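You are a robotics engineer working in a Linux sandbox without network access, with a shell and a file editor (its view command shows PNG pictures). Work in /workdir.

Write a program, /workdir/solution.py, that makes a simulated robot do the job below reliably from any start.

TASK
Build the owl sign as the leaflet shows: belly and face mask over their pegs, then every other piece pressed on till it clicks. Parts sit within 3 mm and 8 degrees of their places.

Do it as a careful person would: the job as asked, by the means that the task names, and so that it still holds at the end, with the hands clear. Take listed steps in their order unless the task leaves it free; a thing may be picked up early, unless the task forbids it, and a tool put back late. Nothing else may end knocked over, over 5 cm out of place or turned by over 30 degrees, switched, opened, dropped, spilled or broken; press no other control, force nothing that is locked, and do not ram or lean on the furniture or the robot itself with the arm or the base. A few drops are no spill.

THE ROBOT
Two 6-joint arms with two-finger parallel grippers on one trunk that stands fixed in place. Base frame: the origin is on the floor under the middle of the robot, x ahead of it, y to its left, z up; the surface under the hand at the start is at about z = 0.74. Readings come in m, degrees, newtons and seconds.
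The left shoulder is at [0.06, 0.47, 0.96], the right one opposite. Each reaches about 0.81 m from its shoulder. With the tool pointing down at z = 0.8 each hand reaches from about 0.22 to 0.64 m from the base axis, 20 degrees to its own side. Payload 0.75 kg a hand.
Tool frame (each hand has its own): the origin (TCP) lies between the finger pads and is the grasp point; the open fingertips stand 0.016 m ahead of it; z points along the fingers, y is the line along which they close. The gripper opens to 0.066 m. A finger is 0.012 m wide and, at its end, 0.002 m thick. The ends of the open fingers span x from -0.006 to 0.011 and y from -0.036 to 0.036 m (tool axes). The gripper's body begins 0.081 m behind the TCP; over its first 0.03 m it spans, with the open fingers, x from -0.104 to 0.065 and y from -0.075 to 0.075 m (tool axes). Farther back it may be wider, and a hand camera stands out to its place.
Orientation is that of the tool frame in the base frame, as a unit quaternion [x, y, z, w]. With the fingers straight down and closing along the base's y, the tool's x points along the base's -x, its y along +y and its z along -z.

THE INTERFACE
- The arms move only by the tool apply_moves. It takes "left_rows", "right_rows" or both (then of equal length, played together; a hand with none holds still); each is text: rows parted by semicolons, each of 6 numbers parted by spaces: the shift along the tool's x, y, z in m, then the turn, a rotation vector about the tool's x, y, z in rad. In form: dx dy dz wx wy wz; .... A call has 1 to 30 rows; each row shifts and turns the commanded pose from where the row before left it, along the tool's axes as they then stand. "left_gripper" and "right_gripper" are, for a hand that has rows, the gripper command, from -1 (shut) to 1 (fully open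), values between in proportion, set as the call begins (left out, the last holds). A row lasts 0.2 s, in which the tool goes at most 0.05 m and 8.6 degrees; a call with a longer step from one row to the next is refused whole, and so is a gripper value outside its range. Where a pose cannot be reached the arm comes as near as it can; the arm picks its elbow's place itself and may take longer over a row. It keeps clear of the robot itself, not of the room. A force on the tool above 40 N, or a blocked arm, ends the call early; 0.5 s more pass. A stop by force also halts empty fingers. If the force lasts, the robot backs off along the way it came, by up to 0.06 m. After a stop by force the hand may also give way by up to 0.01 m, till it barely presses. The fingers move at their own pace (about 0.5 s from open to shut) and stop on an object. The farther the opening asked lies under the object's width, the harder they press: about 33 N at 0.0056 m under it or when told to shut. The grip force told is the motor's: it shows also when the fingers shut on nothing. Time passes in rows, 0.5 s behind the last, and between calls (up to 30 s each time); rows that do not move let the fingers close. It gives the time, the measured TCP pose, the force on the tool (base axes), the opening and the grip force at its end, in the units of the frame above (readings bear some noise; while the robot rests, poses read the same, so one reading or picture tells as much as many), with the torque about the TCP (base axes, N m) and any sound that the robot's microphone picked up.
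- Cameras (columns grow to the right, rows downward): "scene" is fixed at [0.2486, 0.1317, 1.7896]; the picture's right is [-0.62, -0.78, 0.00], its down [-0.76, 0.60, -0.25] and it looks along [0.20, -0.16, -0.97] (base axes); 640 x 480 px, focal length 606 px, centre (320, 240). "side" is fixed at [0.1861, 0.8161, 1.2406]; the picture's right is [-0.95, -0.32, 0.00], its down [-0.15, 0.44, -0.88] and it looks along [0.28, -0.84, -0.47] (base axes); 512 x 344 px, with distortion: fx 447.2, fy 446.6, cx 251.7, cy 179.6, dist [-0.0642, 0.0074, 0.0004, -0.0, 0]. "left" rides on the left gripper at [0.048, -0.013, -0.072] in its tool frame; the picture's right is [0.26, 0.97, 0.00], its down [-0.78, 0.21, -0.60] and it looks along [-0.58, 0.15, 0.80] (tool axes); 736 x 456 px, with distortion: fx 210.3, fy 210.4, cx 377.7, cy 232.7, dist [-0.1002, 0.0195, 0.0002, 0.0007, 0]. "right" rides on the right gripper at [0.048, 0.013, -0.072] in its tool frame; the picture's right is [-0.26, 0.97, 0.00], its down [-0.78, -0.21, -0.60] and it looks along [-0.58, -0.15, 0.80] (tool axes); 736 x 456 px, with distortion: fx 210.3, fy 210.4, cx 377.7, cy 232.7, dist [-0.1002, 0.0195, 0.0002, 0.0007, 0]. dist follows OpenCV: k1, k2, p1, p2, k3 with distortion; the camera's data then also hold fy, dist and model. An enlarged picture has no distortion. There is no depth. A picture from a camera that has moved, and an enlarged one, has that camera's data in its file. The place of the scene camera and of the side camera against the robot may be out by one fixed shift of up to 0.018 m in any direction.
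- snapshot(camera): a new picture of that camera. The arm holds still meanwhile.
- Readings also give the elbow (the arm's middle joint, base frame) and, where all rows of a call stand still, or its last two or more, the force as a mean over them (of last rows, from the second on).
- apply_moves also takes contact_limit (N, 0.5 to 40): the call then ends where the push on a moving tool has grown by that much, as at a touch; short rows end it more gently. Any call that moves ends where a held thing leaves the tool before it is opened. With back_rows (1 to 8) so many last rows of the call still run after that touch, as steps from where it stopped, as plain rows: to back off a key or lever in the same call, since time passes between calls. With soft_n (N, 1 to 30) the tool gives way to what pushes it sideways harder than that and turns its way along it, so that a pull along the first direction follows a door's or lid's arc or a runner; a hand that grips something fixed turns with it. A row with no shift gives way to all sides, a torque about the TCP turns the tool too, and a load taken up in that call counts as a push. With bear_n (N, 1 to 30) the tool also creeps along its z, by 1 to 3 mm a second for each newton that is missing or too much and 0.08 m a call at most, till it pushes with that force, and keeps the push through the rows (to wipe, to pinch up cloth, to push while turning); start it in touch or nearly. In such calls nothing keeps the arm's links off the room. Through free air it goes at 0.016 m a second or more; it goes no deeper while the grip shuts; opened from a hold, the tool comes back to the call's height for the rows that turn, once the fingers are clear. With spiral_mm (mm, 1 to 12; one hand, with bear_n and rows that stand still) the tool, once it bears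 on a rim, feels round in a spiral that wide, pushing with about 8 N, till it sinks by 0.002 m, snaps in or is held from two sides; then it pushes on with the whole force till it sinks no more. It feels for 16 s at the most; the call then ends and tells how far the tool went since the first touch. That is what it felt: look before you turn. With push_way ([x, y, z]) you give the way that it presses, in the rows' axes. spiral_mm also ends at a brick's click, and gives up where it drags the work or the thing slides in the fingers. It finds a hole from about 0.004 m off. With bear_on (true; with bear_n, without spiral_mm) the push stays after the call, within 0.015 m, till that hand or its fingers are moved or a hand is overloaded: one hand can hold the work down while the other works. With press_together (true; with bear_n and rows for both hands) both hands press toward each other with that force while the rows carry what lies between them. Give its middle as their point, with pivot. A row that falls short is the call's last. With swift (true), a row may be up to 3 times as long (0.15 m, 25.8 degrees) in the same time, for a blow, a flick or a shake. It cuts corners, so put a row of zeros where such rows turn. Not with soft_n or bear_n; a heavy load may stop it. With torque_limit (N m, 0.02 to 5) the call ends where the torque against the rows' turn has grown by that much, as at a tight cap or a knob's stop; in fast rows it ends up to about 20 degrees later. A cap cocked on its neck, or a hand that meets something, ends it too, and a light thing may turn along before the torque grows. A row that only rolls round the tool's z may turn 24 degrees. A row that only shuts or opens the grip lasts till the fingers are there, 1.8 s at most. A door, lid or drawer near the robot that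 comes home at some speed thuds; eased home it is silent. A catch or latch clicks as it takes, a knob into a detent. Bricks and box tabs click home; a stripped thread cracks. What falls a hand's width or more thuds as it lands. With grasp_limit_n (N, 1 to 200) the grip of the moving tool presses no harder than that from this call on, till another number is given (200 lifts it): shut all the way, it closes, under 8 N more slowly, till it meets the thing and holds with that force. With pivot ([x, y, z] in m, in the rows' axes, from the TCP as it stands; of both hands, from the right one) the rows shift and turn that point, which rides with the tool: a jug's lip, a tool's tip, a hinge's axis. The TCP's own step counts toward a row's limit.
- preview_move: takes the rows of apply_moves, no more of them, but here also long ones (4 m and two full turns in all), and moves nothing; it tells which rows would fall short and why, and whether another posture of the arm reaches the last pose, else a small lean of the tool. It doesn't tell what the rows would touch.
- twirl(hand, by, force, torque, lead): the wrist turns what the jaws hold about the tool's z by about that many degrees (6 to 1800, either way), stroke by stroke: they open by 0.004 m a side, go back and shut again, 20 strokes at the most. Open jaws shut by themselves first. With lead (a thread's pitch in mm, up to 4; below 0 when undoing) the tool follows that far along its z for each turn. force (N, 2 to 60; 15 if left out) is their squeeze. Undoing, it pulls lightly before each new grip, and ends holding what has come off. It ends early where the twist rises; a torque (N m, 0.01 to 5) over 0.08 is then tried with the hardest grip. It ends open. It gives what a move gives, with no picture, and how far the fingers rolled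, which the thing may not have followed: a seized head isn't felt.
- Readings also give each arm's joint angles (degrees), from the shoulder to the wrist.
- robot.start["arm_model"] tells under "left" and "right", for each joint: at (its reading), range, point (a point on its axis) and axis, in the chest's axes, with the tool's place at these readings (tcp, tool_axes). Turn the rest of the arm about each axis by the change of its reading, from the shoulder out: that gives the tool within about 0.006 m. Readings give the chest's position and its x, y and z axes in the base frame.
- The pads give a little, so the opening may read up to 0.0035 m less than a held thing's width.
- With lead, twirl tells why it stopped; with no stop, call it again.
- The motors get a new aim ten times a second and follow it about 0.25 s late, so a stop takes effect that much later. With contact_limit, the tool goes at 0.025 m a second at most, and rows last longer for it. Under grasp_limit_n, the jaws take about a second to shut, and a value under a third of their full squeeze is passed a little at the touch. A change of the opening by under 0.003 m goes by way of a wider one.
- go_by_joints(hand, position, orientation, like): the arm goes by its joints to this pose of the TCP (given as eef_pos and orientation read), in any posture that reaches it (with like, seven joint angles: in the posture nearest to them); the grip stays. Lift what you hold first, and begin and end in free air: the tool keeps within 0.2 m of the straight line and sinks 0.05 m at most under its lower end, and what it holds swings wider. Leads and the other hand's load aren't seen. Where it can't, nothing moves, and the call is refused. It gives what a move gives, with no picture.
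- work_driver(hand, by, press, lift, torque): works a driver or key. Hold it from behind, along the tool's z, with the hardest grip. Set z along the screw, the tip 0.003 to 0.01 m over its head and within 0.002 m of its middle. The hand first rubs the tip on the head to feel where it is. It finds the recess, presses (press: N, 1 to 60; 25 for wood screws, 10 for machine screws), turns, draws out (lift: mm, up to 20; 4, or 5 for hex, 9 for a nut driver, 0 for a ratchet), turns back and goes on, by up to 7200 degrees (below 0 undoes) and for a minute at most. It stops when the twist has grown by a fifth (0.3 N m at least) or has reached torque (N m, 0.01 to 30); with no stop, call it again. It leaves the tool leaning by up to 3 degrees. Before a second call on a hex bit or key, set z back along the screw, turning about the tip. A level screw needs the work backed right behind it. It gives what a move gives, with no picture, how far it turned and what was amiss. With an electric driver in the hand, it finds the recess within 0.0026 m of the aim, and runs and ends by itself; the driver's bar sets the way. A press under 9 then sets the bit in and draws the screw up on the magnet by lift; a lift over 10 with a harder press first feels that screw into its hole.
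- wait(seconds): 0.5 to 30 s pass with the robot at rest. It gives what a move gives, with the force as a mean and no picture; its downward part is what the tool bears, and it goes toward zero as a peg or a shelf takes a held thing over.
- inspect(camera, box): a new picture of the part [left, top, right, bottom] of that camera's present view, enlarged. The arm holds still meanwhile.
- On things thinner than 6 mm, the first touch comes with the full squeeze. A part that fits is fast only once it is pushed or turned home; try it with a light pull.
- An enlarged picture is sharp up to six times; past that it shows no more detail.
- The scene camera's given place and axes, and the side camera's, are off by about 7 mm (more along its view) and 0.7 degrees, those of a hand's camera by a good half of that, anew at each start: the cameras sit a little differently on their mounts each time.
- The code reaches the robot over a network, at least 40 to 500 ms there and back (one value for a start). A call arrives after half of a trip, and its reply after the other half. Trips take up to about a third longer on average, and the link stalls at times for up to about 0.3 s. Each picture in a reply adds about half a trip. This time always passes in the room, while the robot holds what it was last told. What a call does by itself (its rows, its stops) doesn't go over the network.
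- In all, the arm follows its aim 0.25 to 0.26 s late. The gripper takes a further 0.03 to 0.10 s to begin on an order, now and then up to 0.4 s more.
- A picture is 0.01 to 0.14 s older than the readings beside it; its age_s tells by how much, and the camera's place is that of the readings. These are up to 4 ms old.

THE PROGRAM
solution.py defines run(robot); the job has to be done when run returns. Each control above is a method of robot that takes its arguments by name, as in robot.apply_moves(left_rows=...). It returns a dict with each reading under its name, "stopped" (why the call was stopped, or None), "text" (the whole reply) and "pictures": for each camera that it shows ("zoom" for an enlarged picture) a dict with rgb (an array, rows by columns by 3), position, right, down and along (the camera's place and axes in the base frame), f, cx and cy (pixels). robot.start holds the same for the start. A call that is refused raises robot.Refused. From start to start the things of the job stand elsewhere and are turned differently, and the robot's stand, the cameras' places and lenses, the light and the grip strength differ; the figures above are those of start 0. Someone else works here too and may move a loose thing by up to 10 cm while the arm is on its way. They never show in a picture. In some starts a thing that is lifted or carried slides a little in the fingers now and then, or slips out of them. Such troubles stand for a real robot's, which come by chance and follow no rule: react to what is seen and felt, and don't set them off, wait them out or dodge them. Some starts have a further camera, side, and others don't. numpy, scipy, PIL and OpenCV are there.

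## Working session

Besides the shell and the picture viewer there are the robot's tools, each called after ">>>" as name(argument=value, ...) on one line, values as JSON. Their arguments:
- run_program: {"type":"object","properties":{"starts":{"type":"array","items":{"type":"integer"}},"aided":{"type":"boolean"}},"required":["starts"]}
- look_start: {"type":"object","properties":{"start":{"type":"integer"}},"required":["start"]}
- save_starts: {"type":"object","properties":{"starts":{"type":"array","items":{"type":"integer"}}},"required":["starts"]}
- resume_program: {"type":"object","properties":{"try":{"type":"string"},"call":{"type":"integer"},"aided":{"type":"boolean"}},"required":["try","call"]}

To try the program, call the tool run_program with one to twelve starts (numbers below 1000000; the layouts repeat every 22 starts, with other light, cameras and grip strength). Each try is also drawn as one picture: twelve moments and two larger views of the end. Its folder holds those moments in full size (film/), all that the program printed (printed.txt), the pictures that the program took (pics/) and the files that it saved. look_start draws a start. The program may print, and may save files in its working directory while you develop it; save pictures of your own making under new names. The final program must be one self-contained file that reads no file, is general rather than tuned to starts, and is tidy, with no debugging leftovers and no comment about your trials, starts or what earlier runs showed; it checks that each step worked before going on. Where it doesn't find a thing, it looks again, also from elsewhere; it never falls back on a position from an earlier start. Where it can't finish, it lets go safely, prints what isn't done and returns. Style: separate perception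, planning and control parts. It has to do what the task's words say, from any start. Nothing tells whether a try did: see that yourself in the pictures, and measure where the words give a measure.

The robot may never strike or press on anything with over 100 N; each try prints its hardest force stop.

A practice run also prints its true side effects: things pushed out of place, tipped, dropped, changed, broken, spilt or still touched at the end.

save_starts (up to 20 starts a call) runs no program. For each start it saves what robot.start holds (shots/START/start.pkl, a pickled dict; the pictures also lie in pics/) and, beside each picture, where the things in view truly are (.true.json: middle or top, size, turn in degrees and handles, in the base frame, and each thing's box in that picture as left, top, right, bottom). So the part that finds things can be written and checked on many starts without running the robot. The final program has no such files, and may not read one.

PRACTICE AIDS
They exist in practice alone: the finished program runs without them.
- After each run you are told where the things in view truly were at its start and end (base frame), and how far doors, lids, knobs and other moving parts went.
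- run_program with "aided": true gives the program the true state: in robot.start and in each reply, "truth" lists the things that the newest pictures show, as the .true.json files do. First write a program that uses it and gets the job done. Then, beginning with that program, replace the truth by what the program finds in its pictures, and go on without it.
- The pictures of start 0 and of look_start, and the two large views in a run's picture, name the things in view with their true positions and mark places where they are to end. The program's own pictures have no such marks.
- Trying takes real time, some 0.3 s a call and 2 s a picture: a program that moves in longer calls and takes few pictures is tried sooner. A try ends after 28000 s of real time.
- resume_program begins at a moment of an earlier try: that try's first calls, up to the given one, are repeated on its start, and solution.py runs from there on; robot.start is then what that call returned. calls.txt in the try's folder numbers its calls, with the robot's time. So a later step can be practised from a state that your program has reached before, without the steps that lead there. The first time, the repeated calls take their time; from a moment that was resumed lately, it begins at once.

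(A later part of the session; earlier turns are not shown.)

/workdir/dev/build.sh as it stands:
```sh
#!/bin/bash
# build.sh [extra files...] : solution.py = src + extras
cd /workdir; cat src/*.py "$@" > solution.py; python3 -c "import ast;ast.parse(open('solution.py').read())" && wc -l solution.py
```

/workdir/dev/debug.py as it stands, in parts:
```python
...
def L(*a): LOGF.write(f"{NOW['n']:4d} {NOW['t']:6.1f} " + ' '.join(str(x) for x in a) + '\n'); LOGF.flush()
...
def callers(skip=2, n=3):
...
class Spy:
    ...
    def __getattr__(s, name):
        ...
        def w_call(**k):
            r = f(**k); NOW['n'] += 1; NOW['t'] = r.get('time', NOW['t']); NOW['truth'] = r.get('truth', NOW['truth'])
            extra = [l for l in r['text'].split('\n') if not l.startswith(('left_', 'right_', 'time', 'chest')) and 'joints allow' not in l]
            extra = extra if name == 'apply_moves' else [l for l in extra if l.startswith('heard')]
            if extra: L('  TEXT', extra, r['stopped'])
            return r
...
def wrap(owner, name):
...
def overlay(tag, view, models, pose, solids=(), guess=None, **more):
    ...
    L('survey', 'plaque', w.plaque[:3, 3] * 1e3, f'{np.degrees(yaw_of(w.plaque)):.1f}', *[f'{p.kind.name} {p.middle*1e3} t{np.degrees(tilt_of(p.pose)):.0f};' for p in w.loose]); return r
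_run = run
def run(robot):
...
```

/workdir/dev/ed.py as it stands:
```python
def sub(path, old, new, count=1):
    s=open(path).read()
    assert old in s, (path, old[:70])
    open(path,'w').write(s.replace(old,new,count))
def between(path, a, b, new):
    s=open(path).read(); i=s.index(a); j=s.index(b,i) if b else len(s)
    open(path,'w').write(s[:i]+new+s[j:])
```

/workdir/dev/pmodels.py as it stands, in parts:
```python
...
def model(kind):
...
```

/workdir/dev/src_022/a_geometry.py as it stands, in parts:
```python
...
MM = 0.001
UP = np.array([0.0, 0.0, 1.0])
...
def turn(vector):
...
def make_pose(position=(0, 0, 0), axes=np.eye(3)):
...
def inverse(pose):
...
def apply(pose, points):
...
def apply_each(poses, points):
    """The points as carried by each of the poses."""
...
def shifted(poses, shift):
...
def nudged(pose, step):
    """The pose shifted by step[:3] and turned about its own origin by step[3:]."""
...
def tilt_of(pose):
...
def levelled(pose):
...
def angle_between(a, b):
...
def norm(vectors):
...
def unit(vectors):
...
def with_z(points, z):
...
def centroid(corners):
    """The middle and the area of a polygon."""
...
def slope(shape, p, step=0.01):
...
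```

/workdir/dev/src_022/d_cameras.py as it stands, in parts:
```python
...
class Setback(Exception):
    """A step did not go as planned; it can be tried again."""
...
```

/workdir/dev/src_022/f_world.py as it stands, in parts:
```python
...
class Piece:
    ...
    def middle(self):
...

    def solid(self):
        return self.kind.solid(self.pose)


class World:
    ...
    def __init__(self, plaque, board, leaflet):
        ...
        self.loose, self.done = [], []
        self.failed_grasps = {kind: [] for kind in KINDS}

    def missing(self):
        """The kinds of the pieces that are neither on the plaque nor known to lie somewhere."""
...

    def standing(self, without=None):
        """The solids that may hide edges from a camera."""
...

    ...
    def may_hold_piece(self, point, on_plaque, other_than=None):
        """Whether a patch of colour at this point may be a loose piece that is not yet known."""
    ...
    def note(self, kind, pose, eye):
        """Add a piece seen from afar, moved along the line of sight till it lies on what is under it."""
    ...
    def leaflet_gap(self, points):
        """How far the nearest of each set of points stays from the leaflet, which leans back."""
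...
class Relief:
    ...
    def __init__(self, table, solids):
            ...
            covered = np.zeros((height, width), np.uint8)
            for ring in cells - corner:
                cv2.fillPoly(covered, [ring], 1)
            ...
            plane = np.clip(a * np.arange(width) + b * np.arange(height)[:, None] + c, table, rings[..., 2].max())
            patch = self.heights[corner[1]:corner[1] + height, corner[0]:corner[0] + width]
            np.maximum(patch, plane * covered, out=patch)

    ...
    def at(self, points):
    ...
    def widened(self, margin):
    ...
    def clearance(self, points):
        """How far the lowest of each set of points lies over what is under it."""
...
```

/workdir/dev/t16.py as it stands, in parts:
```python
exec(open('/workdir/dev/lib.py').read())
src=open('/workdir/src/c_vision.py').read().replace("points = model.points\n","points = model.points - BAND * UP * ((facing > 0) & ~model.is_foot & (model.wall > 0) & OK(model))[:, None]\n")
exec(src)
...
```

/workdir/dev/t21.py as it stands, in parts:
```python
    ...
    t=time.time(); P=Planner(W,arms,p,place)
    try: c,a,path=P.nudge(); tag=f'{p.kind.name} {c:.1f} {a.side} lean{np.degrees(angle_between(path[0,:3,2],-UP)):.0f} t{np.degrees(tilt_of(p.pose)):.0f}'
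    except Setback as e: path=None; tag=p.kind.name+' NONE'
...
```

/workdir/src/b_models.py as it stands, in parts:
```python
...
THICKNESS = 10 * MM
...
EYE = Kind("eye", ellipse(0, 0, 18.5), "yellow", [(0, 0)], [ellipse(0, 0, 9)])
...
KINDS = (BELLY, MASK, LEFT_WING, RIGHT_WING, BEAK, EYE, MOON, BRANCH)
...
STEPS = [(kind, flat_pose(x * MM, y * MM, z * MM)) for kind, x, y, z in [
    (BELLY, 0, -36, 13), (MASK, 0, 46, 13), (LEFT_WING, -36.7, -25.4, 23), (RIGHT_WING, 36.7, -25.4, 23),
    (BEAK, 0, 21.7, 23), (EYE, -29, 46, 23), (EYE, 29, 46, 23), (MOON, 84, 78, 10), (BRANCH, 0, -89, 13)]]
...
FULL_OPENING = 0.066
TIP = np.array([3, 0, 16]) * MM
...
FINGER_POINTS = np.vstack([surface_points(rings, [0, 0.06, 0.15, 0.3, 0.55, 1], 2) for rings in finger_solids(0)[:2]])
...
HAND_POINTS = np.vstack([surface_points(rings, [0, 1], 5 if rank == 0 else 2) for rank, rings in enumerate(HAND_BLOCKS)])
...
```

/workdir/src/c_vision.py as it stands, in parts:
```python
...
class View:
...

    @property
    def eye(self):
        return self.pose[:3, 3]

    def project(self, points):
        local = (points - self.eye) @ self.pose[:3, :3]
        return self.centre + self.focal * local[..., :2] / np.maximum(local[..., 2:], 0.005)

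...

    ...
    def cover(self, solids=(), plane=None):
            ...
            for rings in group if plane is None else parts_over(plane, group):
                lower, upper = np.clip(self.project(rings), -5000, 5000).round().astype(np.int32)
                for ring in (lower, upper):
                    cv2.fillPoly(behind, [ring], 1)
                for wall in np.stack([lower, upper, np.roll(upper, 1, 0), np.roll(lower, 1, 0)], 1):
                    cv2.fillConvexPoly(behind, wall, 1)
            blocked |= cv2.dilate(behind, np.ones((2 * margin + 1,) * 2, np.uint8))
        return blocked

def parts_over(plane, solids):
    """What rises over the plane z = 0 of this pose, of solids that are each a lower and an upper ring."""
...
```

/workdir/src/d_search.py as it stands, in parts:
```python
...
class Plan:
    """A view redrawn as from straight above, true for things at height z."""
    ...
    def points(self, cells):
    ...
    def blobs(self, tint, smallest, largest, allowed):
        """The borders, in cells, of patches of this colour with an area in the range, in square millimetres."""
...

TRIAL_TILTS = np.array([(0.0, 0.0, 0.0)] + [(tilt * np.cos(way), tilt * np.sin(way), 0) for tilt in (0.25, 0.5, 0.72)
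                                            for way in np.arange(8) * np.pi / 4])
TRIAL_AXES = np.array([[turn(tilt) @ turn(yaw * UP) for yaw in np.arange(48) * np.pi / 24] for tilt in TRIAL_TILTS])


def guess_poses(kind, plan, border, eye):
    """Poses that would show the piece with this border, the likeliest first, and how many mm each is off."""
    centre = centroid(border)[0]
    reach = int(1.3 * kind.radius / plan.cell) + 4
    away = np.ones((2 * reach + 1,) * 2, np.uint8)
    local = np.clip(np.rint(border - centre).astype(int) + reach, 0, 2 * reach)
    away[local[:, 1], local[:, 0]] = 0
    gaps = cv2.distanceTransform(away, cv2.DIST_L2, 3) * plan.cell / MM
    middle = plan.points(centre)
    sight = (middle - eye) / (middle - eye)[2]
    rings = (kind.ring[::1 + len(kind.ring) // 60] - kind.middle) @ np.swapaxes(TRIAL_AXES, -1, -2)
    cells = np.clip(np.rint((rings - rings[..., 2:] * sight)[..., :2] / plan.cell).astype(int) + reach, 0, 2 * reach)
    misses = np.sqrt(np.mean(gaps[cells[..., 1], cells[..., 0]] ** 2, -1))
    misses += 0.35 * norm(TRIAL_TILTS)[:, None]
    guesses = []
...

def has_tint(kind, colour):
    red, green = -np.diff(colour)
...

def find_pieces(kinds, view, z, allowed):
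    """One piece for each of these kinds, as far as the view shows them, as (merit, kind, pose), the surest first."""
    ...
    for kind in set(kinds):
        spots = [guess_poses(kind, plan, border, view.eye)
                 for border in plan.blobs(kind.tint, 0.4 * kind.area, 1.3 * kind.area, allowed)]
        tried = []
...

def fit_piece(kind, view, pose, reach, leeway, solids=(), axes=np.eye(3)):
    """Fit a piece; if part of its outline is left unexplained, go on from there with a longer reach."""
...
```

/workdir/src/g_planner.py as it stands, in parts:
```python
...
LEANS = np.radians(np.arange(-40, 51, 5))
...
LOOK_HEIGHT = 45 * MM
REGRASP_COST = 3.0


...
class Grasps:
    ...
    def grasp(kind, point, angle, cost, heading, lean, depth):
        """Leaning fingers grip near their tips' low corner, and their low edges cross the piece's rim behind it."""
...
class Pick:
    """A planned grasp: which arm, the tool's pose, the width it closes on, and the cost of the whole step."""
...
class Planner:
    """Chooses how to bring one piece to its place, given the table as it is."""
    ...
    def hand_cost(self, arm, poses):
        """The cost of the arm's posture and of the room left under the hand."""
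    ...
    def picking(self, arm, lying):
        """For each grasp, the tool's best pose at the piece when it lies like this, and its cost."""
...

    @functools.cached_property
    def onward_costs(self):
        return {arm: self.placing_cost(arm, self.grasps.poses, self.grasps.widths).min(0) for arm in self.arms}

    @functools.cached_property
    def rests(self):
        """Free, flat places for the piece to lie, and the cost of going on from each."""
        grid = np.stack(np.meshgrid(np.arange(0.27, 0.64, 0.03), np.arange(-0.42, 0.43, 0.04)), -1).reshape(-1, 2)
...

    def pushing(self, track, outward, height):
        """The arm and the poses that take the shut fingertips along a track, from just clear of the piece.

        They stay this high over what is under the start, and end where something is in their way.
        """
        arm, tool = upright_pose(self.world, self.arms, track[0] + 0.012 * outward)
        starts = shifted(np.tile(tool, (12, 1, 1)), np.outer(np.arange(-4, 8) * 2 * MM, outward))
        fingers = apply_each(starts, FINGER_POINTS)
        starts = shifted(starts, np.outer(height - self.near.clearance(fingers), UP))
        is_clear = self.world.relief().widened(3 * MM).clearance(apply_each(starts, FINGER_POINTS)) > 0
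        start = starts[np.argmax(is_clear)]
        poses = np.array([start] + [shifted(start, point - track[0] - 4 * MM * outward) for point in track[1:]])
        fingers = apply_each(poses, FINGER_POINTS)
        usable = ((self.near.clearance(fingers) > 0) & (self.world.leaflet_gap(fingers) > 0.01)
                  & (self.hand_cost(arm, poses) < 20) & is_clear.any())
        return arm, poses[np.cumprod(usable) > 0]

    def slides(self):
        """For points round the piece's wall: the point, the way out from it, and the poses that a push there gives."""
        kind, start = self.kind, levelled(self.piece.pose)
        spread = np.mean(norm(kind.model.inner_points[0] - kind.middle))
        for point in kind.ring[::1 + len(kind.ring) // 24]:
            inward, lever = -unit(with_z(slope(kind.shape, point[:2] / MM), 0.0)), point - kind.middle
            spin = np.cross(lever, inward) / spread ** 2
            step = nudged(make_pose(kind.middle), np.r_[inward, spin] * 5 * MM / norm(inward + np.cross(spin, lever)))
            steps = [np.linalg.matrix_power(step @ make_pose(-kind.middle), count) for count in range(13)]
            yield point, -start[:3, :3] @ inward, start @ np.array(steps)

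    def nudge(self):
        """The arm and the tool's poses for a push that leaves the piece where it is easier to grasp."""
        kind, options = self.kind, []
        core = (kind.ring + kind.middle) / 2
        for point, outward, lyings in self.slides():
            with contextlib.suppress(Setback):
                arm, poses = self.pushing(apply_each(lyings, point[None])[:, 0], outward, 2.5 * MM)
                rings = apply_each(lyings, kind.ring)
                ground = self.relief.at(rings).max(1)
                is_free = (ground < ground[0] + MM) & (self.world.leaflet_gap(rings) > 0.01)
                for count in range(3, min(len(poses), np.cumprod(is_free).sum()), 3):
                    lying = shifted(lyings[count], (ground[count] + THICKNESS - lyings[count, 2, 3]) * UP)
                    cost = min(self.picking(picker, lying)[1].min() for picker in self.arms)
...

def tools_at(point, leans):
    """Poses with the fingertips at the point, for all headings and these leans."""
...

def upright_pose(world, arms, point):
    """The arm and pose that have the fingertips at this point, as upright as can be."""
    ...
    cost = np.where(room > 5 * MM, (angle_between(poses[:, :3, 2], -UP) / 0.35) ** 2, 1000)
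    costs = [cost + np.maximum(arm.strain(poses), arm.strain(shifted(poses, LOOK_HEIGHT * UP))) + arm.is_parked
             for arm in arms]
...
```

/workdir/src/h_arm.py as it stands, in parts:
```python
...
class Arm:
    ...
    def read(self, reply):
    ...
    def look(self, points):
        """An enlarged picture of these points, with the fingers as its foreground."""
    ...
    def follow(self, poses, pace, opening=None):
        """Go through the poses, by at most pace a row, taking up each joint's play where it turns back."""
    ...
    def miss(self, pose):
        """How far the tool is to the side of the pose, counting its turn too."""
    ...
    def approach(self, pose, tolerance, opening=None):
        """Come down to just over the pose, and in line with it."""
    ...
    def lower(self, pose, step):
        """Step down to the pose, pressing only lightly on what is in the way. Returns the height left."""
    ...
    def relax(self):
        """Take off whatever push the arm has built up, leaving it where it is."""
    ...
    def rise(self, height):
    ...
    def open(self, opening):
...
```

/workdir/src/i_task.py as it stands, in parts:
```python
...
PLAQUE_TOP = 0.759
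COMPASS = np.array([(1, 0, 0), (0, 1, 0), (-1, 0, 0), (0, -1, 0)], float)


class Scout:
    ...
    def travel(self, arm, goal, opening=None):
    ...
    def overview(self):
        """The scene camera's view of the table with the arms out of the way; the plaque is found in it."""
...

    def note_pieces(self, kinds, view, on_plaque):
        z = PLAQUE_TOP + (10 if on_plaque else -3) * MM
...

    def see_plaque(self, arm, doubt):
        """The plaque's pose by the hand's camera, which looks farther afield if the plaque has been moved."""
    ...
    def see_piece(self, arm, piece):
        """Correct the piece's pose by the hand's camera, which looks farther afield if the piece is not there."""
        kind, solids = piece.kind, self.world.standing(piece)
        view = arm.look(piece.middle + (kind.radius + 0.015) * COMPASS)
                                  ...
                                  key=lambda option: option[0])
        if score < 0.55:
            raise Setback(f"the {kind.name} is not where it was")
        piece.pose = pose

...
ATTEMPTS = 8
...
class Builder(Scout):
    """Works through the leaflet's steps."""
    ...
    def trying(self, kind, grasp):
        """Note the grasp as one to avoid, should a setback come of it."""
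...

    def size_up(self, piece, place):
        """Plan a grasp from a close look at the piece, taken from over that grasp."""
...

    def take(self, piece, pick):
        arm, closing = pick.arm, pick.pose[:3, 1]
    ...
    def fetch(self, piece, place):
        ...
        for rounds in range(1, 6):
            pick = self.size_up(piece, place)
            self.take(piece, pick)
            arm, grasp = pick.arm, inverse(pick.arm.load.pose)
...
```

View /workdir/view/m.png

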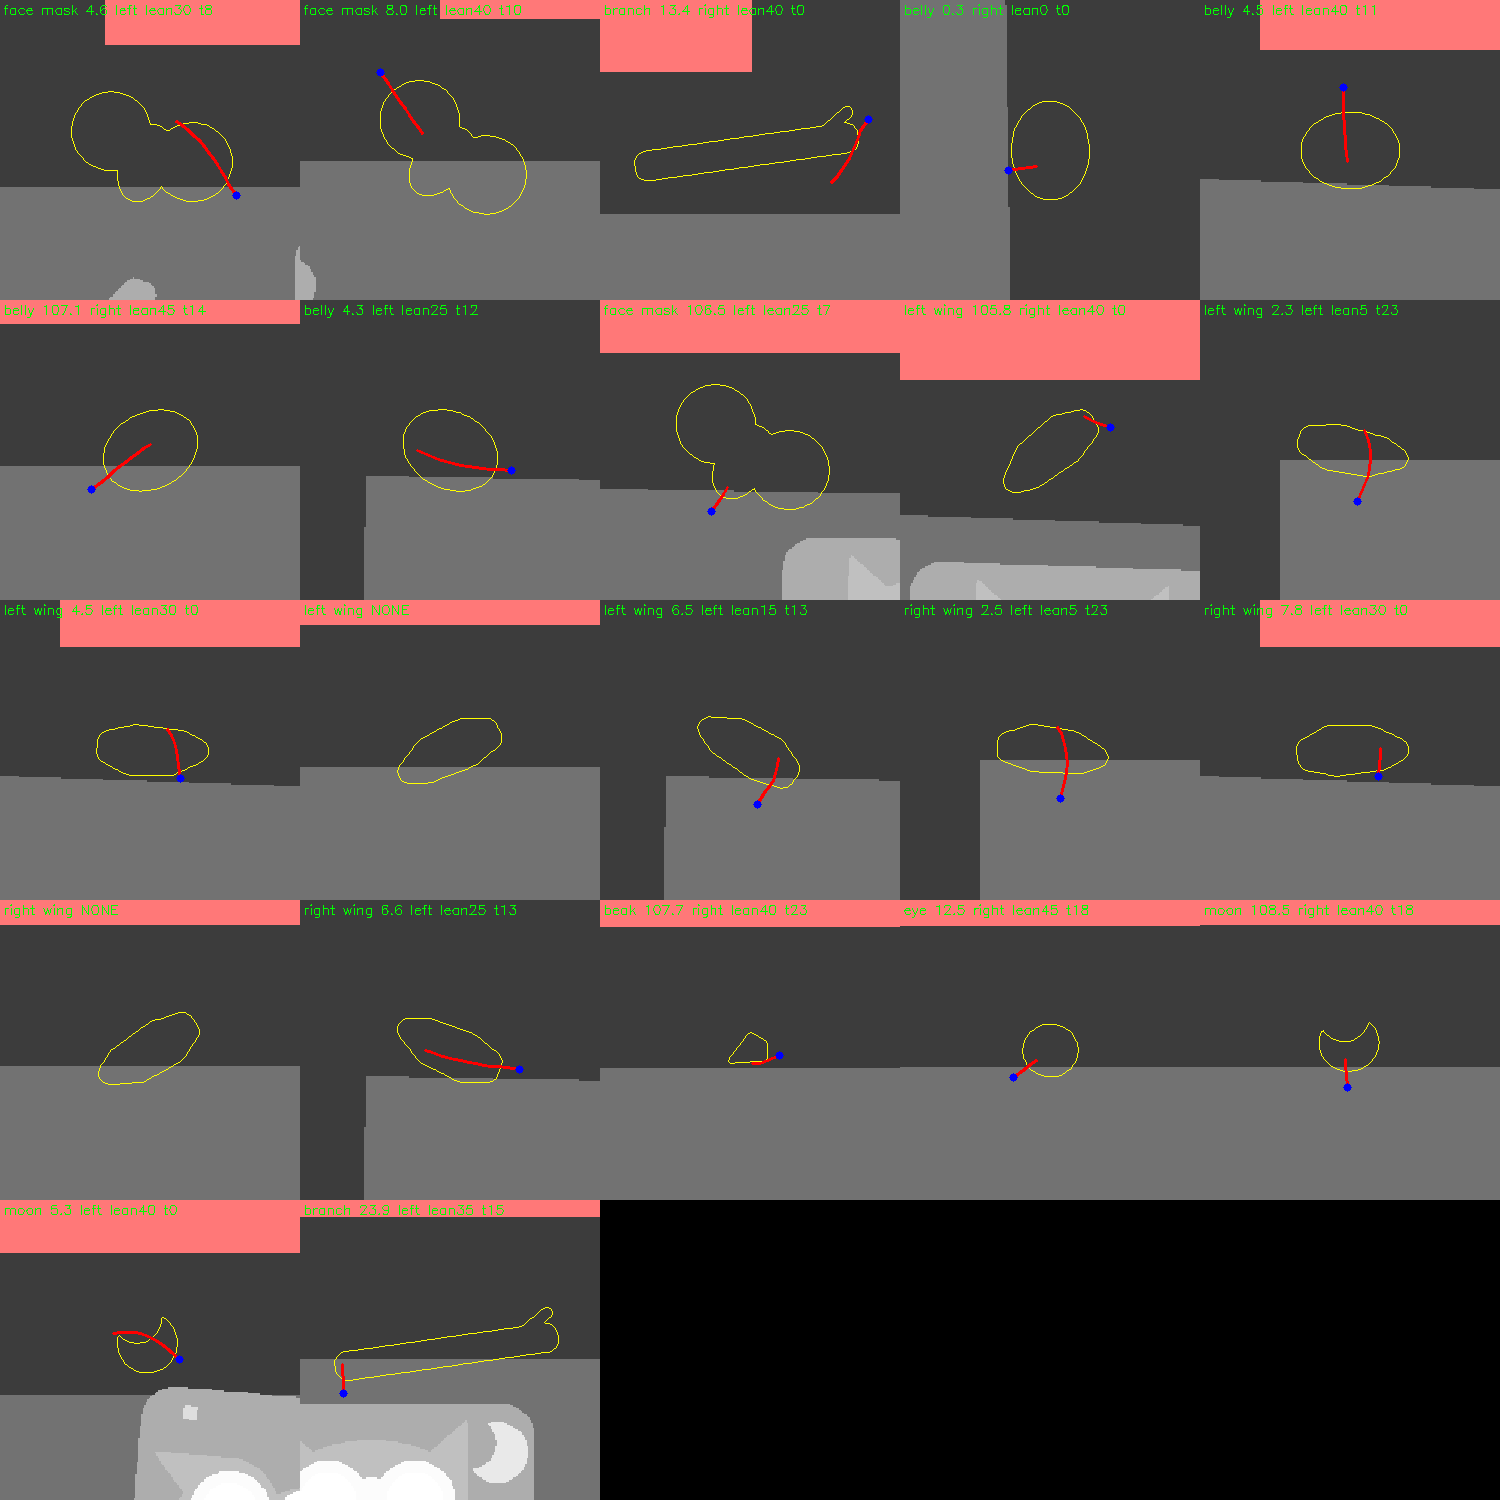

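```bash
cd /workdir && python3 - <<'E'
exec(open('dev/ed.py').read())
f='src/g_planner.py'
between(f,'    def pushing(self','def tools_at(','''    def pushing(self, track, outward, height):
        """The arm and the poses that take the shut fingertips along a track, from just clear of the piece.

        They keep this height over what is under their start, and end where something is in their way.
        """
        arm, tool = upright_pose(self.world, self.arms, track[0] + 0.012 * outward)
        starts = np.array([shifted(tool, gap * outward) for gap in np.arange(-8, 15, 2) * MM])
        starts = shifted(starts, np.outer(height - self.near.clearance(apply_each(starts, FINGER_POINTS)), UP))
        is_clear = self.crowded.clearance(apply_each(starts, FINGER_POINTS)) > 0
        start = starts[np.argmax(is_clear)]
        poses = np.array([start] + [shifted(start, point - track[0] - 4 * MM * outward) for point in track[1:]])
        fingers = apply_each(poses, FINGER_POINTS)
        usable = ((self.near.clearance(fingers) > 0) & (self.world.leaflet_gap(fingers) > 0.01)
                  & (self.hand_cost(arm, poses) < 20) & is_clear.any() & (fingers[0, :, 2].min() < track[0, 2] - 4 * MM))
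        return arm, poses[np.cumprod(usable) > 0]

    def slides(self):
        """For points round the piece's rim: the point, the way out from it, and the poses that a push there gives."""
        kind, start = self.kind, levelled(self.piece.pose)
        spread = np.mean(norm(kind.model.inner_points[0] - kind.middle))
        for point in kind.ring[::1 + len(kind.ring) // 30]:
            inward, lever = -unit(with_z(slope(kind.shape, point[:2] / MM), 0.0)), point - kind.middle
            spin = np.cross(lever, inward) / spread ** 2
            step = nudged(make_pose(kind.middle), np.r_[inward, spin] * 5 * MM / norm(inward + np.cross(spin, lever)))
            steps = [np.linalg.matrix_power(step @ make_pose(-kind.middle), count) for count in range(13)]
            yield point, -start[:3, :3] @ inward, start @ np.array(steps)

    def lying_cost(self, pose):
        """The cost of grasping the piece once it has dropped from this level pose onto what is under it."""
        ground = self.relief.at(apply(pose, self.kind.ring)).max()
        pose = shifted(pose, (ground + THICKNESS - pose[2, 3]) * UP)
        tips_over = self.relief.at(apply(pose, (self.kind.ring + self.kind.middle) / 2)).min() < ground - MM
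        reach = min(norm(pose[:3, 3] - arm.chain.shoulder) for arm in self.arms)
        return min(30 + 100 * reach, *(self.picking(arm, pose)[1].min() for arm in self.arms)) + 8 * tips_over

    def nudge(self):
        """The cost, the arm and the tool's poses of a push that leaves the piece where it is easier to grasp."""
        options = [(np.inf, None, None)]
        for point, outward, lyings in self.slides():
            track, rings = apply_each(lyings, point[None])[:, 0], apply_each(lyings, self.kind.ring)
            ground = self.relief.at(rings).max(1)
            is_free = np.cumprod((ground < ground[0] + MM) & (self.world.leaflet_gap(rings) > 0.01)) > 0
            with contextlib.suppress(Setback):
                arm, poses = self.pushing(track[is_free] - track[0] + apply(self.piece.pose, point), outward, 2.5 * MM)
                for count in range(3, len(poses), 3):
                    repeats = sum(norm((poses[0] - tried)[:3, 3]) < 0.012 for tried in self.world.pushes)
                    cost = self.lying_cost(lyings[count]) + 0.3 * self.hand_cost(arm, poses[:count + 1]).max()
                    options.append((cost + 0.1 * count + 6 * repeats, arm, poses[:count + 1]))
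        return min(options, key=lambda option: option[0])

    def topple(self):
        """The arm and the tool's poses of a push that lays a piece that stands on its side on its back."""
        ring, outward = apply(self.piece.pose, self.kind.ring), unit(self.piece.pose[:3, 2] * (1, 1, 0))
        top, height = with_z(self.piece.middle[:2], ring[:, 2].max()), np.ptp(ring[:, 2])
        arm, poses = self.pushing(top - np.outer(np.linspace(0, 1.2 * height, 6), outward), outward, 0.65 * height)
        if len(poses) < 3:
            raise Setback(f"the {self.kind.name} stands on its side where it cannot be pushed over")
        return arm, poses


''')
sub(f,'''    @functools.cached_property
    def onward_costs''','''    @functools.cached_property
    def crowded(self):
        """The relief with the piece itself in it."""
        return self.world.relief().widened(3 * MM)

    @functools.cached_property
    def onward_costs''')
sub(f,'REGRASP_COST = 3.0\n','REGRASP_COST, NUDGE_COST = 3.0, 18.0\n')
between(f,'def upright_pose(','    costs = [cost + np.maximum','''def upright_pose(world, arms, point, camera_side=None):
    """The arm and pose that have the fingertips at this point, as upright as can be."""
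    relief = world.relief().widened(8 * MM)
    poses = tools_at(point, LEANS)
    hand = apply_each(poses, HAND_POINTS)
    room = np.minimum(relief.clearance(hand), world.leaflet_gap(hand) - 0.01)
    cost = np.where(room > 5 * MM, (angle_between(poses[:, :3, 2], -UP) / 0.35) ** 2, 1000)
    if camera_side is not None:
        cost += (angle_between(poses[:, :3, 0], camera_side) / 0.3) ** 2
''')
f='src/f_world.py'
sub(f,'''        self.failed_grasps = {kind: [] for kind in KINDS}
''','''        self.failed_grasps = {kind: [] for kind in KINDS}
        self.pushes, self.false_leads = [], []
''')
sub(f,'''    def solid(self):
''','''    @property
    def stands(self):
        """Whether it is on its side."""
        return tilt_of(self.pose) > 1.1

    def solid(self):
''')
between(f,'            for ring in cells - corner:','            patch = self.heights','''            fill_solid(covered, *(cells - corner))
            top, axis = rings[np.argmax(rings[..., 2].mean(1))], unit(rings[1, 0] - rings[0, 0])
            a, b, c = np.linalg.lstsq(with_z((top[:, :2] - self.LOW) / MM - corner, 1.0), top[:, 2], rcond=None)[0]
            plane = a * np.arange(width) + b * np.arange(height)[:, None] + c if abs(axis[2]) > 0.5 else np.inf
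            plane = np.clip(plane, table, rings[..., 2].max())
''')
f='src/c_vision.py'
sub(f,'''                lower, upper = np.clip(self.project(rings), -5000, 5000).round().astype(np.int32)
                for ring in (lower, upper):
                    cv2.fillPoly(behind, [ring], 1)
                for wall in np.stack([lower, upper, np.roll(upper, 1, 0), np.roll(lower, 1, 0)], 1):
                    cv2.fillConvexPoly(behind, wall, 1)
''','''                fill_solid(behind, *np.clip(self.project(rings), -5000, 5000).round().astype(np.int32))
''')
sub(f,'''def parts_over(''','''def fill_solid(image, lower, upper):
    for ring in (lower, upper):
        cv2.fillPoly(image, [ring], 1)
    for wall in np.stack([lower, upper, np.roll(upper, 1, 0), np.roll(lower, 1, 0)], 1):
        cv2.fillConvexPoly(image, wall, 1)


def parts_over(''')
f='src/d_search.py'
between(f,'TRIAL_TILTS = ','    centre = centroid(border)','''TRIAL_TILTS = np.array([(0.0, 0.0, 0.0)] + [(tilt * np.cos(way), tilt * np.sin(way), 0) for tilt in (0.25, 0.5, 0.72)
                                            for way in np.arange(8) * np.pi / 4])
TRIAL_YAWS = np.array([turn(yaw * UP) for yaw in np.arange(48) * np.pi / 24])
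LYING = np.concatenate([turn(tilt) @ TRIAL_YAWS for tilt in TRIAL_TILTS])


def standing_axes(kind):
    """The ways a piece can stand on its side: on the edges of its hull that lie under its middle."""
    hull = cv2.convexHull(np.float32(kind.ring - kind.middle)[:, :2] / MM, clockwise=False)[:, 0]
    edges = np.roll(hull, -1, 0) - hull
    share = -np.sum(hull * edges, 1) / norm(edges) ** 2
    feet = edges[(share > 0) & (share < 1) | (norm(edges) > 8)]
    spins = np.unique(np.round(-np.arctan2(feet[:, 1], feet[:, 0]) / 0.15)) * 0.15
    return np.concatenate([TRIAL_YAWS @ turn((np.pi / 2, 0, 0)) @ turn(spin * UP) for spin in spins])


def guess_poses(kind, plan, border, eye, trials):
    """Poses that would show the piece with this border, the likeliest first, and how many mm each is off."""
''')
between(f,'    rings = (kind.ring[::1','def has_tint','''    trials = trials[trials[:, :, 2] @ unit(sight) > 0.2]
    rings = (kind.ring[::1 + len(kind.ring) // 60] - kind.middle) @ np.swapaxes(trials, -1, -2)
    cells = np.clip(np.rint((rings - rings[..., 2:] * sight)[..., :2] / plan.cell).astype(int) + reach, 0, 2 * reach)
    misses = np.sqrt(np.mean(gaps[cells[..., 1], cells[..., 0]] ** 2, -1)) + 0.35 * angle_between(trials[:, :, 2], UP)
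    guesses = []
    for _ in range(4):
        axes = trials[np.argmin(misses)]
        guesses.append((misses.min(), make_pose(middle - axes @ kind.middle, axes)))
        apart = angle_between(trials[:, :, 0], axes[:, 0]) * (kind is not EYE)
        misses[(angle_between(trials[:, :, 2], axes[:, 2]) < 0.45) & (apart < 0.8)] = np.inf
    return guesses


''')
sub(f,'def find_pieces(kinds, view, z, allowed):','def find_pieces(kinds, view, z, allowed, trials=LYING):')
sub(f,'guess_poses(kind, plan, border, view.eye)\n','guess_poses(kind, plan, border, view.eye, trials)\n')
sub(f,'''def fit_piece(''','''def find_patches(kind, view, z, allowed):
    """The middles of the clearest patches of the kind's colour, whatever their shape."""
    plan = Plan(view, z, MM)
    middles = plan.points(np.reshape([border.mean(0) for border in
                                      plan.blobs(kind.tint, 0.08 * kind.area, 1.3 * kind.area, allowed)], (-1, 2)))
    patches = []
    while len(middles) and len(patches) < 3:
        together = norm(middles[:, None] - middles) < 0.015
        group = together[np.argmax(together.sum(1))]
        patches.append(middles[group].mean(0))
        middles = middles[~group]
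    return patches


def fit_piece(''')
f='src/i_task.py'
between(f,'    def note_pieces(','    def see_plaque(','''    def note_pieces(self, kinds, view, on_plaque, trials=LYING):
        z = PLAQUE_TOP + (10 if on_plaque else -3) * MM
        for _, kind, pose in find_pieces(kinds, view, z, lambda spot: self.world.may_hold_piece(spot, on_plaque), trials):
            self.world.note(kind, pose, view.eye)

    def survey(self):
        """Find the plaque and the pieces that are not on it yet. Returns the view."""
        view = self.overview()
        self.world.loose = []
        for on_plaque in (False, True):
            self.note_pieces(self.world.missing(), view, on_plaque)
        self.world.drop_false_leads()
        return view

    def search(self, kind, overview):
        """Look with the hand cameras till a piece of this kind is seen: round patches of its colour, then all over."""
        world, trials = self.world, np.concatenate([LYING, standing_axes(kind)])
        patches = find_patches(kind, overview, PLAQUE_TOP - 3 * MM, lambda spot: world.may_hold_piece(spot, False))
        looks = [(patch, 0.09 * side + 0.05 * UP, side, 0.05) for patch in patches for side in COMPASS]
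        looks += [(with_z(spot, world.table), 0.13 * UP, None, 0.2) for spot in (world.plaque[:2, 3], *SEARCH_SPOTS)]
        for point, offset, side, radius in looks:
            with contextlib.suppress(Setback):
                arm, pose = upright_pose(world, self.arms, point + offset, side)
                self.travel(arm, pose, FULL_OPENING)
                self.note_pieces([kind], arm.look(point + radius * COMPASS), True, trials)
            if world.of_kind(kind):
                return
        raise Setback(f"the {kind.name} is nowhere to be seen")

    def locate(self, kind, place):
        """The loose piece of this kind that is nearest to the place."""
        view = self.survey()
        if not self.world.of_kind(kind):
            self.search(kind, view)
        return min(self.world.of_kind(kind), key=lambda piece: norm(piece.middle - (self.world.plaque @ place)[:3, 3]))

''')
sub(f,'''(0, -1, 0)], float)
''','''(0, -1, 0)], float)
SEARCH_SPOTS = [(0.3, 0.12), (0.55, 0.3), (0.32, 0.4), (0.3, -0.12), (0.55, -0.3), (0.32, -0.4)]
''')
sub(f,'''        if score < 0.55:
''','''        if score < 0.55:
            self.world.false_leads.append(piece)
''')
between(f,'    def size_up(self','    def take(','''    def push(self, arm, poses):
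        """Set the shut fingertips down at the first pose, and take them through the others."""
        self.world.pushes.append(poses[0])
        self.travel(arm, shifted(poses[0], 0.03 * UP), 0.0)
        arm.approach(shifted(poses[0], 0.012 * UP), 1.5 * MM)
        if arm.lower(poses[0], 5 * MM) > 3.5 * MM:
            raise Setback("the fingers do not get down for a push")
        arm.follow(poses[1:], 2.5 * MM)
        arm.relax()
        arm.rise(0.03)

    def size_up(self, piece, place):
        """Plan a grasp from a close look at the piece, taken from over that grasp if there is one."""
        pick = Planner(self.world, self.arms, piece, place).pick()
        for _ in range(4):
            arm, pose = (pick.arm, pick.pose) if pick.arm else upright_pose(self.world, self.arms, piece.middle)
            with self.trying(piece.kind, inverse(piece.pose) @ pose):
                self.travel(arm, shifted(pose, LOOK_HEIGHT * UP), FULL_OPENING)
                self.see_piece(arm, piece)
            pick = Planner(self.world, self.arms, piece, place).pick(Pick(0, arm, pose))
            if pick.arm is None or (pick.arm is arm and arm.miss(pick.pose) < 0.02):
                return pick
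        raise Setback(f"the views of the {piece.kind.name} disagree")

    def prepare(self, piece, place):
        """Push the piece over or along till it can be grasped. Returns the piece as it then lies, and the grasp."""
        for _ in range(4):
            if piece.stands:
                self.push(*Planner(self.world, self.arms, piece, place).topple())
            else:
                pick = self.size_up(piece, place)
                cost, *path = Planner(self.world, self.arms, piece, place).nudge() if pick.cost > NUDGE_COST else [np.inf]
                if pick.arm and pick.cost < cost + NUDGE_COST:
                    return piece, pick
                if not np.isfinite(cost):
                    break
                self.push(*path)
            piece = self.locate(piece.kind, place)
        raise Setback(f"no grasp of the {piece.kind.name} is within reach")

''')
sub(f,'''            pick = self.size_up(piece, place)
            self.take(piece, pick)''','''            piece, pick = self.prepare(piece, place)
            self.take(piece, pick)''')
f='src/f_world.py'
sub(f,'''    def standing(self, without=None):''','''    def of_kind(self, kind):
        return [piece for piece in self.loose if piece.kind is kind]

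    def drop_false_leads(self):
        """Forget pieces seen from afar at spots where a close look did not bear them out."""
        self.loose = [piece for piece in self.loose if not any(
            lead.kind is piece.kind and norm((lead.middle - piece.middle)[:2]) < 0.012 for lead in self.false_leads)]

    def standing(self, without=None):''')
for g in ('src/f_world.py','src/i_task.py'):
    s=open(g).read().replace('.standing(','.solids(').replace('def standing(','def solids('); open(g,'w').write(s)
E
dev/build.sh; sed -i 's/try: c,a,path=P.nudge(); /try: c,a,path=P.nudge(); a=a or (_ for _ in ()).throw(Setback()); /' dev/t21.py; python3 dev/t21.py; python3 - <<'E'
exec(open('/workdir/dev/lib.py').read())
for k in KINDS:
    A=standing_axes(k); print(k.name,len(A)//48,[np.round(((k.ring-k.middle)@a.T)[:,2].min()*1e3,1) for a in A[::48]][:8])
E
```

```text
2030 solution.py
face mask 5.9 left lean25 t8 3.4s
face mask 8.1 left lean40 t10 2.6s
branch 13.4 right lean40 t0 2.1s
belly 0.7 right lean0 t0 2.0s
belly 4.6 left lean40 t11 2.8s
belly 107.1 right lean45 t14 1.1s
belly 4.3 left lean25 t12 3.2s
face mask 106.1 left lean40 t7 1.5s
left wing 105.5 right lean40 t0 1.3s
left wing 2.8 left lean5 t23 5.4s
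left wing 17.9 left lean35 t0 1.4s
left wing 115.0 right lean45 t17 1.1s
left wing 6.3 left lean15 t13 4.7s
right wing 2.6 left lean5 t23 5.1s
right wing 101.2 left lean40 t0 1.3s
right wing 114.9 right lean45 t15 1.2s
right wing 4.2 left lean30 t13 4.7s
beak 107.7 right lean40 t23 0.8s
eye 16.2 right lean40 t18 1.7s
moon 108.4 right lean40 t18 1.3s
moon 14.4 left lean35 t0 1.3s
branch 24.6 right lean45 t15 2.6s
belly 6 [np.float64(-33.0), np.float64(-26.0), np.float64(-26.0), np.float64(-33.0), np.float64(-26.0), np.float64(-26.0)]
face mask 5 [np.float64(-29.5), np.float64(-55.6), np.float64(-35.1), np.float64(-35.1), np.float64(-55.6)]
left wing 6 [np.float64(-35.6), np.float64(-19.6), np.float64(-16.5), np.float64(-20.7), np.float64(-17.6), np.float64(-22.6)]
right wing 7 [np.float64(-22.6), np.float64(-17.6), np.float64(-20.8), np.float64(-23.0), np.float64(-16.5), np.float64(-19.6), np.float64(-35.6)]
beak 4 [np.float64(-11.3), np.float64(-9.2), np.float64(-9.2), np.float64(-11.3)]
eye 43 [np.float64(-18.5), np.float64(-18.5), np.float64(-18.5), np.float64(-18.5), np.float64(-18.5), np.float64(-18.5), np.float64(-18.5), np.float64(-18.5)]
moon 4 [np.float64(-14.6), np.float64(-14.5), np.float64(-14.6), np.float64(-18.0)]
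branch 5 [np.float64(-72.4), np.float64(-72.4), np.float64(-10.6), np.float64(-77.6), np.float64(-19.2)]
```

```bash
cd /workdir && python3 - <<'E'
exec(open('dev/ed.py').read())
sub('dev/debug.py','_run = run','''@wrap(Planner, 'nudge')
def w_nudge(old, p):
    r = old(p); L('nudge', p.kind.name, f'{r[0]:.1f}', *((r[1].side, apply(r[2][0], TIP) * 1e3, apply(r[2][-1], TIP) * 1e3, f'lean {np.degrees(angle_between(r[2][0, :3, 2], -UP)):.0f}') if r[1] else ())); return r
@wrap(None, 'find_patches')
def w_patches(old, *a):
    r = old(*a); L('patches', np.array(r) * 1e3 if r else ''); return r
@wrap(None, 'find_pieces')
def w_find(old, kinds, view, z, *a):
    r = old(kinds, view, z, *a)
    if 'survey' not in callers(n=4):
        L('find', callers(), *[f'{k.name} {m:.2f} {apply(p, k.middle) * 1e3} t{np.degrees(tilt_of(p)):.0f} n{p[:3, 2]}' for m, k, p in r])
        overlay('find ' + kinds[0].name, view, [r[0][1].model] if r else [], r[0][2] if r else np.eye(4), z=z)
    return r
_run = run''')
sub('dev/debug.py',"extra = [l for l in r['text'].split('\\n') if not l.startswith(('left_', 'right_', 'time', 'chest'))","extra = [l for l in r['text'].split('\\n') if not l.startswith(('left_', 'right_', 'time', 'chest', 'stops so far'))")
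E
cat > dev/exp10.py <<'E'
def w_build(self):
    self.persist(self.overview); [self.persist(self.calibrate, a) for a in self.arms]; self.survey()
    costs = [(Planner(self.world, self.arms, self.world.of_kind(k)[0], p).pick().cost if self.world.of_kind(k) else 1e9, i) for i, (k, p) in enumerate(STEPS)]
    L('costs', np.array(costs)[:, 0]); kind, place = STEPS[max(costs)[1]]
    if any('beak' in t['name'] and t['tilt'] > 80 for t in NOW['truth']): kind, place = STEPS[4]
    def go():
        try: piece, pick = self.prepare(self.locate(kind, place), place); self.take(piece, pick); self.lay_down(pick.arm, self.way_back)
        except Setback as e: L('=== SETBACK', e); raise
    self.persist(go); return []
Builder.build = w_build; ATTEMPTS = 4
E
dev/build.sh dev/debug.py dev/exp10.py
```

```text
2171 solution.py
```

>>> run_program(starts=[5,12,18,19], aided=true)

```text
start 5: the program ran to its end; ended at 246 s after 129 calls; force stops 0; side effects: none; picture: runs/023_start5/film.png
truly, at the start (base frame, m): owl plaque middle [0.476, 0.079, 0.764], turned -89.0 degrees; owl belly middle [0.312, 0.336, 0.745], turned -31.0 degrees; owl face mask middle [0.695, 0.338, 0.745], turned 110.0 degrees; owl branch middle [0.517, -0.144, 0.754], turned -177.0 degrees; owl right wing middle [0.327, -0.179, 0.751], turned -109.0 degrees; owl left wing middle [0.552, 0.264, 0.754], turned 13.0 degrees; owl beak middle [0.335, -0.061, 0.753], turned 84.0 degrees; owl eye middle [0.523, -0.073, 0.754], turned 105.0 degrees; owl eye middle [0.522, -0.25, 0.754], turned -19.0 degrees; owl moon middle [0.419, 0.24, 0.754], turned 180.0 degrees; beige work board middle [0.481, 0.079, 0.744], turned -89.0 degrees
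truly, at the end (base frame, m): owl plaque middle [0.476, 0.079, 0.764], turned -89.0 degrees; owl belly middle [0.312, 0.336, 0.745], turned -31.0 degrees; owl face mask middle [0.695, 0.338, 0.745], turned 110.0 degrees; owl branch middle [0.517, -0.144, 0.754], turned -177.0 degrees; owl right wing middle [0.327, -0.179, 0.751], turned -109.0 degrees; owl left wing middle [0.552, 0.264, 0.754], turned 13.0 degrees; owl beak middle [0.345, -0.062, 0.753], turned 109.0 degrees; owl eye middle [0.523, -0.073, 0.754], turned 105.0 degrees; owl eye middle [0.523, -0.25, 0.754], turned -19.0 degrees; owl moon middle [0.419, 0.24, 0.754], turned 180.0 degrees
The owl sign is built.

start 12: the program ran to its end; ended at 245 s after 95 calls; force stops 0; side effects: none; picture: runs/023_start12/film.png
truly, at the start (base frame, m): owl plaque middle [0.488, -0.025, 0.764], turned -90.0 degrees; owl belly middle [0.514, 0.331, 0.751], turned 166.0 degrees; owl face mask middle [0.649, 0.181, 0.751], turned -111.0 degrees; owl branch middle [0.281, -0.148, 0.745], turned -82.0 degrees; owl right wing middle [0.607, -0.268, 0.754], turned 94.0 degrees; owl left wing middle [0.531, 0.197, 0.754], turned -105.0 degrees; owl beak middle [0.538, -0.237, 0.754], turned 28.0 degrees; owl eye middle [0.672, -0.12, 0.745], turned 97.0 degrees; owl eye middle [0.589, -0.352, 0.754], turned 52.0 degrees; owl moon middle [0.402, 0.172, 0.754], turned -13.0 degrees; beige work board middle [0.493, -0.025, 0.744], turned -90.0 degrees
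truly, at the end (base frame, m): owl plaque middle [0.488, -0.025, 0.764], turned -90.0 degrees; owl belly middle [0.514, 0.331, 0.751], turned 166.0 degrees; owl face mask middle [0.662, 0.216, 0.745], turned -72.0 degrees; owl branch middle [0.281, -0.148, 0.745], turned -82.0 degrees; owl right wing middle [0.607, -0.268, 0.754], turned 94.0 degrees; owl left wing middle [0.531, 0.197, 0.754], turned -105.0 degrees; owl beak middle [0.538, -0.237, 0.754], turned 28.0 degrees; owl eye middle [0.672, -0.12, 0.745], turned 97.0 degrees; owl eye middle [0.589, -0.352, 0.754], turned 52.0 degrees; owl moon middle [0.402, 0.172, 0.754], turned -13.0 degrees
The owl sign is built.

start 18: the program ran to its end; ended at 1033 s after 381 calls; force stops 0; side effects: none; picture: runs/023_start18/film.png
truly, at the start (base frame, m): owl plaque middle [0.538, 0.025, 0.764], turned -90.0 degrees; owl belly middle [0.429, 0.341, 0.754], turned 111.0 degrees; owl face mask middle [0.598, 0.192, 0.754], turned 1.0 degrees; owl branch middle [0.725, -0.206, 0.745], turned -82.0 degrees; owl right wing middle [0.296, -0.182, 0.745], turned -95.0 degrees; owl left wing middle [0.351, -0.027, 0.745], turned -26.0 degrees; owl beak middle [0.585, -0.196, 0.754], turned 0.0 degrees; owl eye middle [0.527, -0.207, 0.754], turned -148.0 degrees; owl eye middle [0.366, -0.337, 0.745], turned 158.0 degrees; owl moon middle [0.622, 0.346, 0.754], turned 99.0 degrees; beige work board middle [0.543, 0.025, 0.744], turned -90.0 degrees
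truly, at the end (base frame, m): owl plaque middle [0.538, 0.025, 0.764], turned -90.0 degrees; owl belly middle [0.429, 0.341, 0.754], turned 111.0 degrees; owl face mask middle [0.598, 0.192, 0.754], turned 1.0 degrees; owl branch middle [0.725, -0.206, 0.745], turned -82.0 degrees; owl right wing middle [0.296, -0.182, 0.745], turned -95.0 degrees; owl left wing middle [0.351, -0.027, 0.745], turned -26.0 degrees; owl beak middle [0.585, -0.196, 0.754], turned 0.0 degrees; owl eye middle [0.527, -0.207, 0.754], turned -148.0 degrees; owl eye middle [0.366, -0.337, 0.745], turned 158.0 degrees; owl moon middle [0.622, 0.346, 0.754], turned 99.0 degrees
Setback: no grasp of the branch is within reach.
Setback: no grasp of the branch is within reach.
Setback: no grasp of the branch is within reach.
Setback: no grasp of the branch is within reach.
The owl sign is built.

start 19: the program ran to its end; ended at 239 s after 104 calls; force stops 0; side effects: none; picture: runs/023_start19/film.png
truly, at the start (base frame, m): owl plaque middle [0.538, -0.025, 0.764], turned -90.0 degrees; owl belly middle [0.348, 0.171, 0.745], turned 0.0 degrees; owl face mask middle [0.682, 0.205, 0.753], turned -130.0 degrees; owl branch middle [0.612, -0.353, 0.754], turned -93.0 degrees; owl right wing middle [0.274, -0.146, 0.745], turned 159.0 degrees; owl left wing middle [0.507, 0.289, 0.754], turned 142.0 degrees; owl beak middle [0.464, -0.369, 0.752], turned 113.0 degrees; owl eye middle [0.722, -0.29, 0.745], turned -135.0 degrees; owl eye middle [0.373, -0.169, 0.745], turned 69.0 degrees; owl moon middle [0.595, 0.311, 0.754], turned -91.0 degrees; beige work board middle [0.543, -0.025, 0.744], turned -90.0 degrees
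truly, at the end (base frame, m): owl plaque middle [0.538, -0.025, 0.764], turned -90.0 degrees; owl belly middle [0.348, 0.171, 0.745], turned 0.0 degrees; owl face mask middle [0.655, 0.176, 0.754], turned -120.0 degrees; owl branch middle [0.612, -0.353, 0.754], turned -93.0 degrees; owl right wing middle [0.274, -0.146, 0.745], turned 159.0 degrees; owl left wing middle [0.507, 0.289, 0.754], turned 142.0 degrees; owl beak middle [0.464, -0.369, 0.752], turned 113.0 degrees; owl eye middle [0.722, -0.29, 0.745], turned -135.0 degrees; owl eye middle [0.373, -0.169, 0.745], turned 69.0 degrees; owl moon middle [0.595, 0.311, 0.754], turned -91.0 degrees
The owl sign is built.
```

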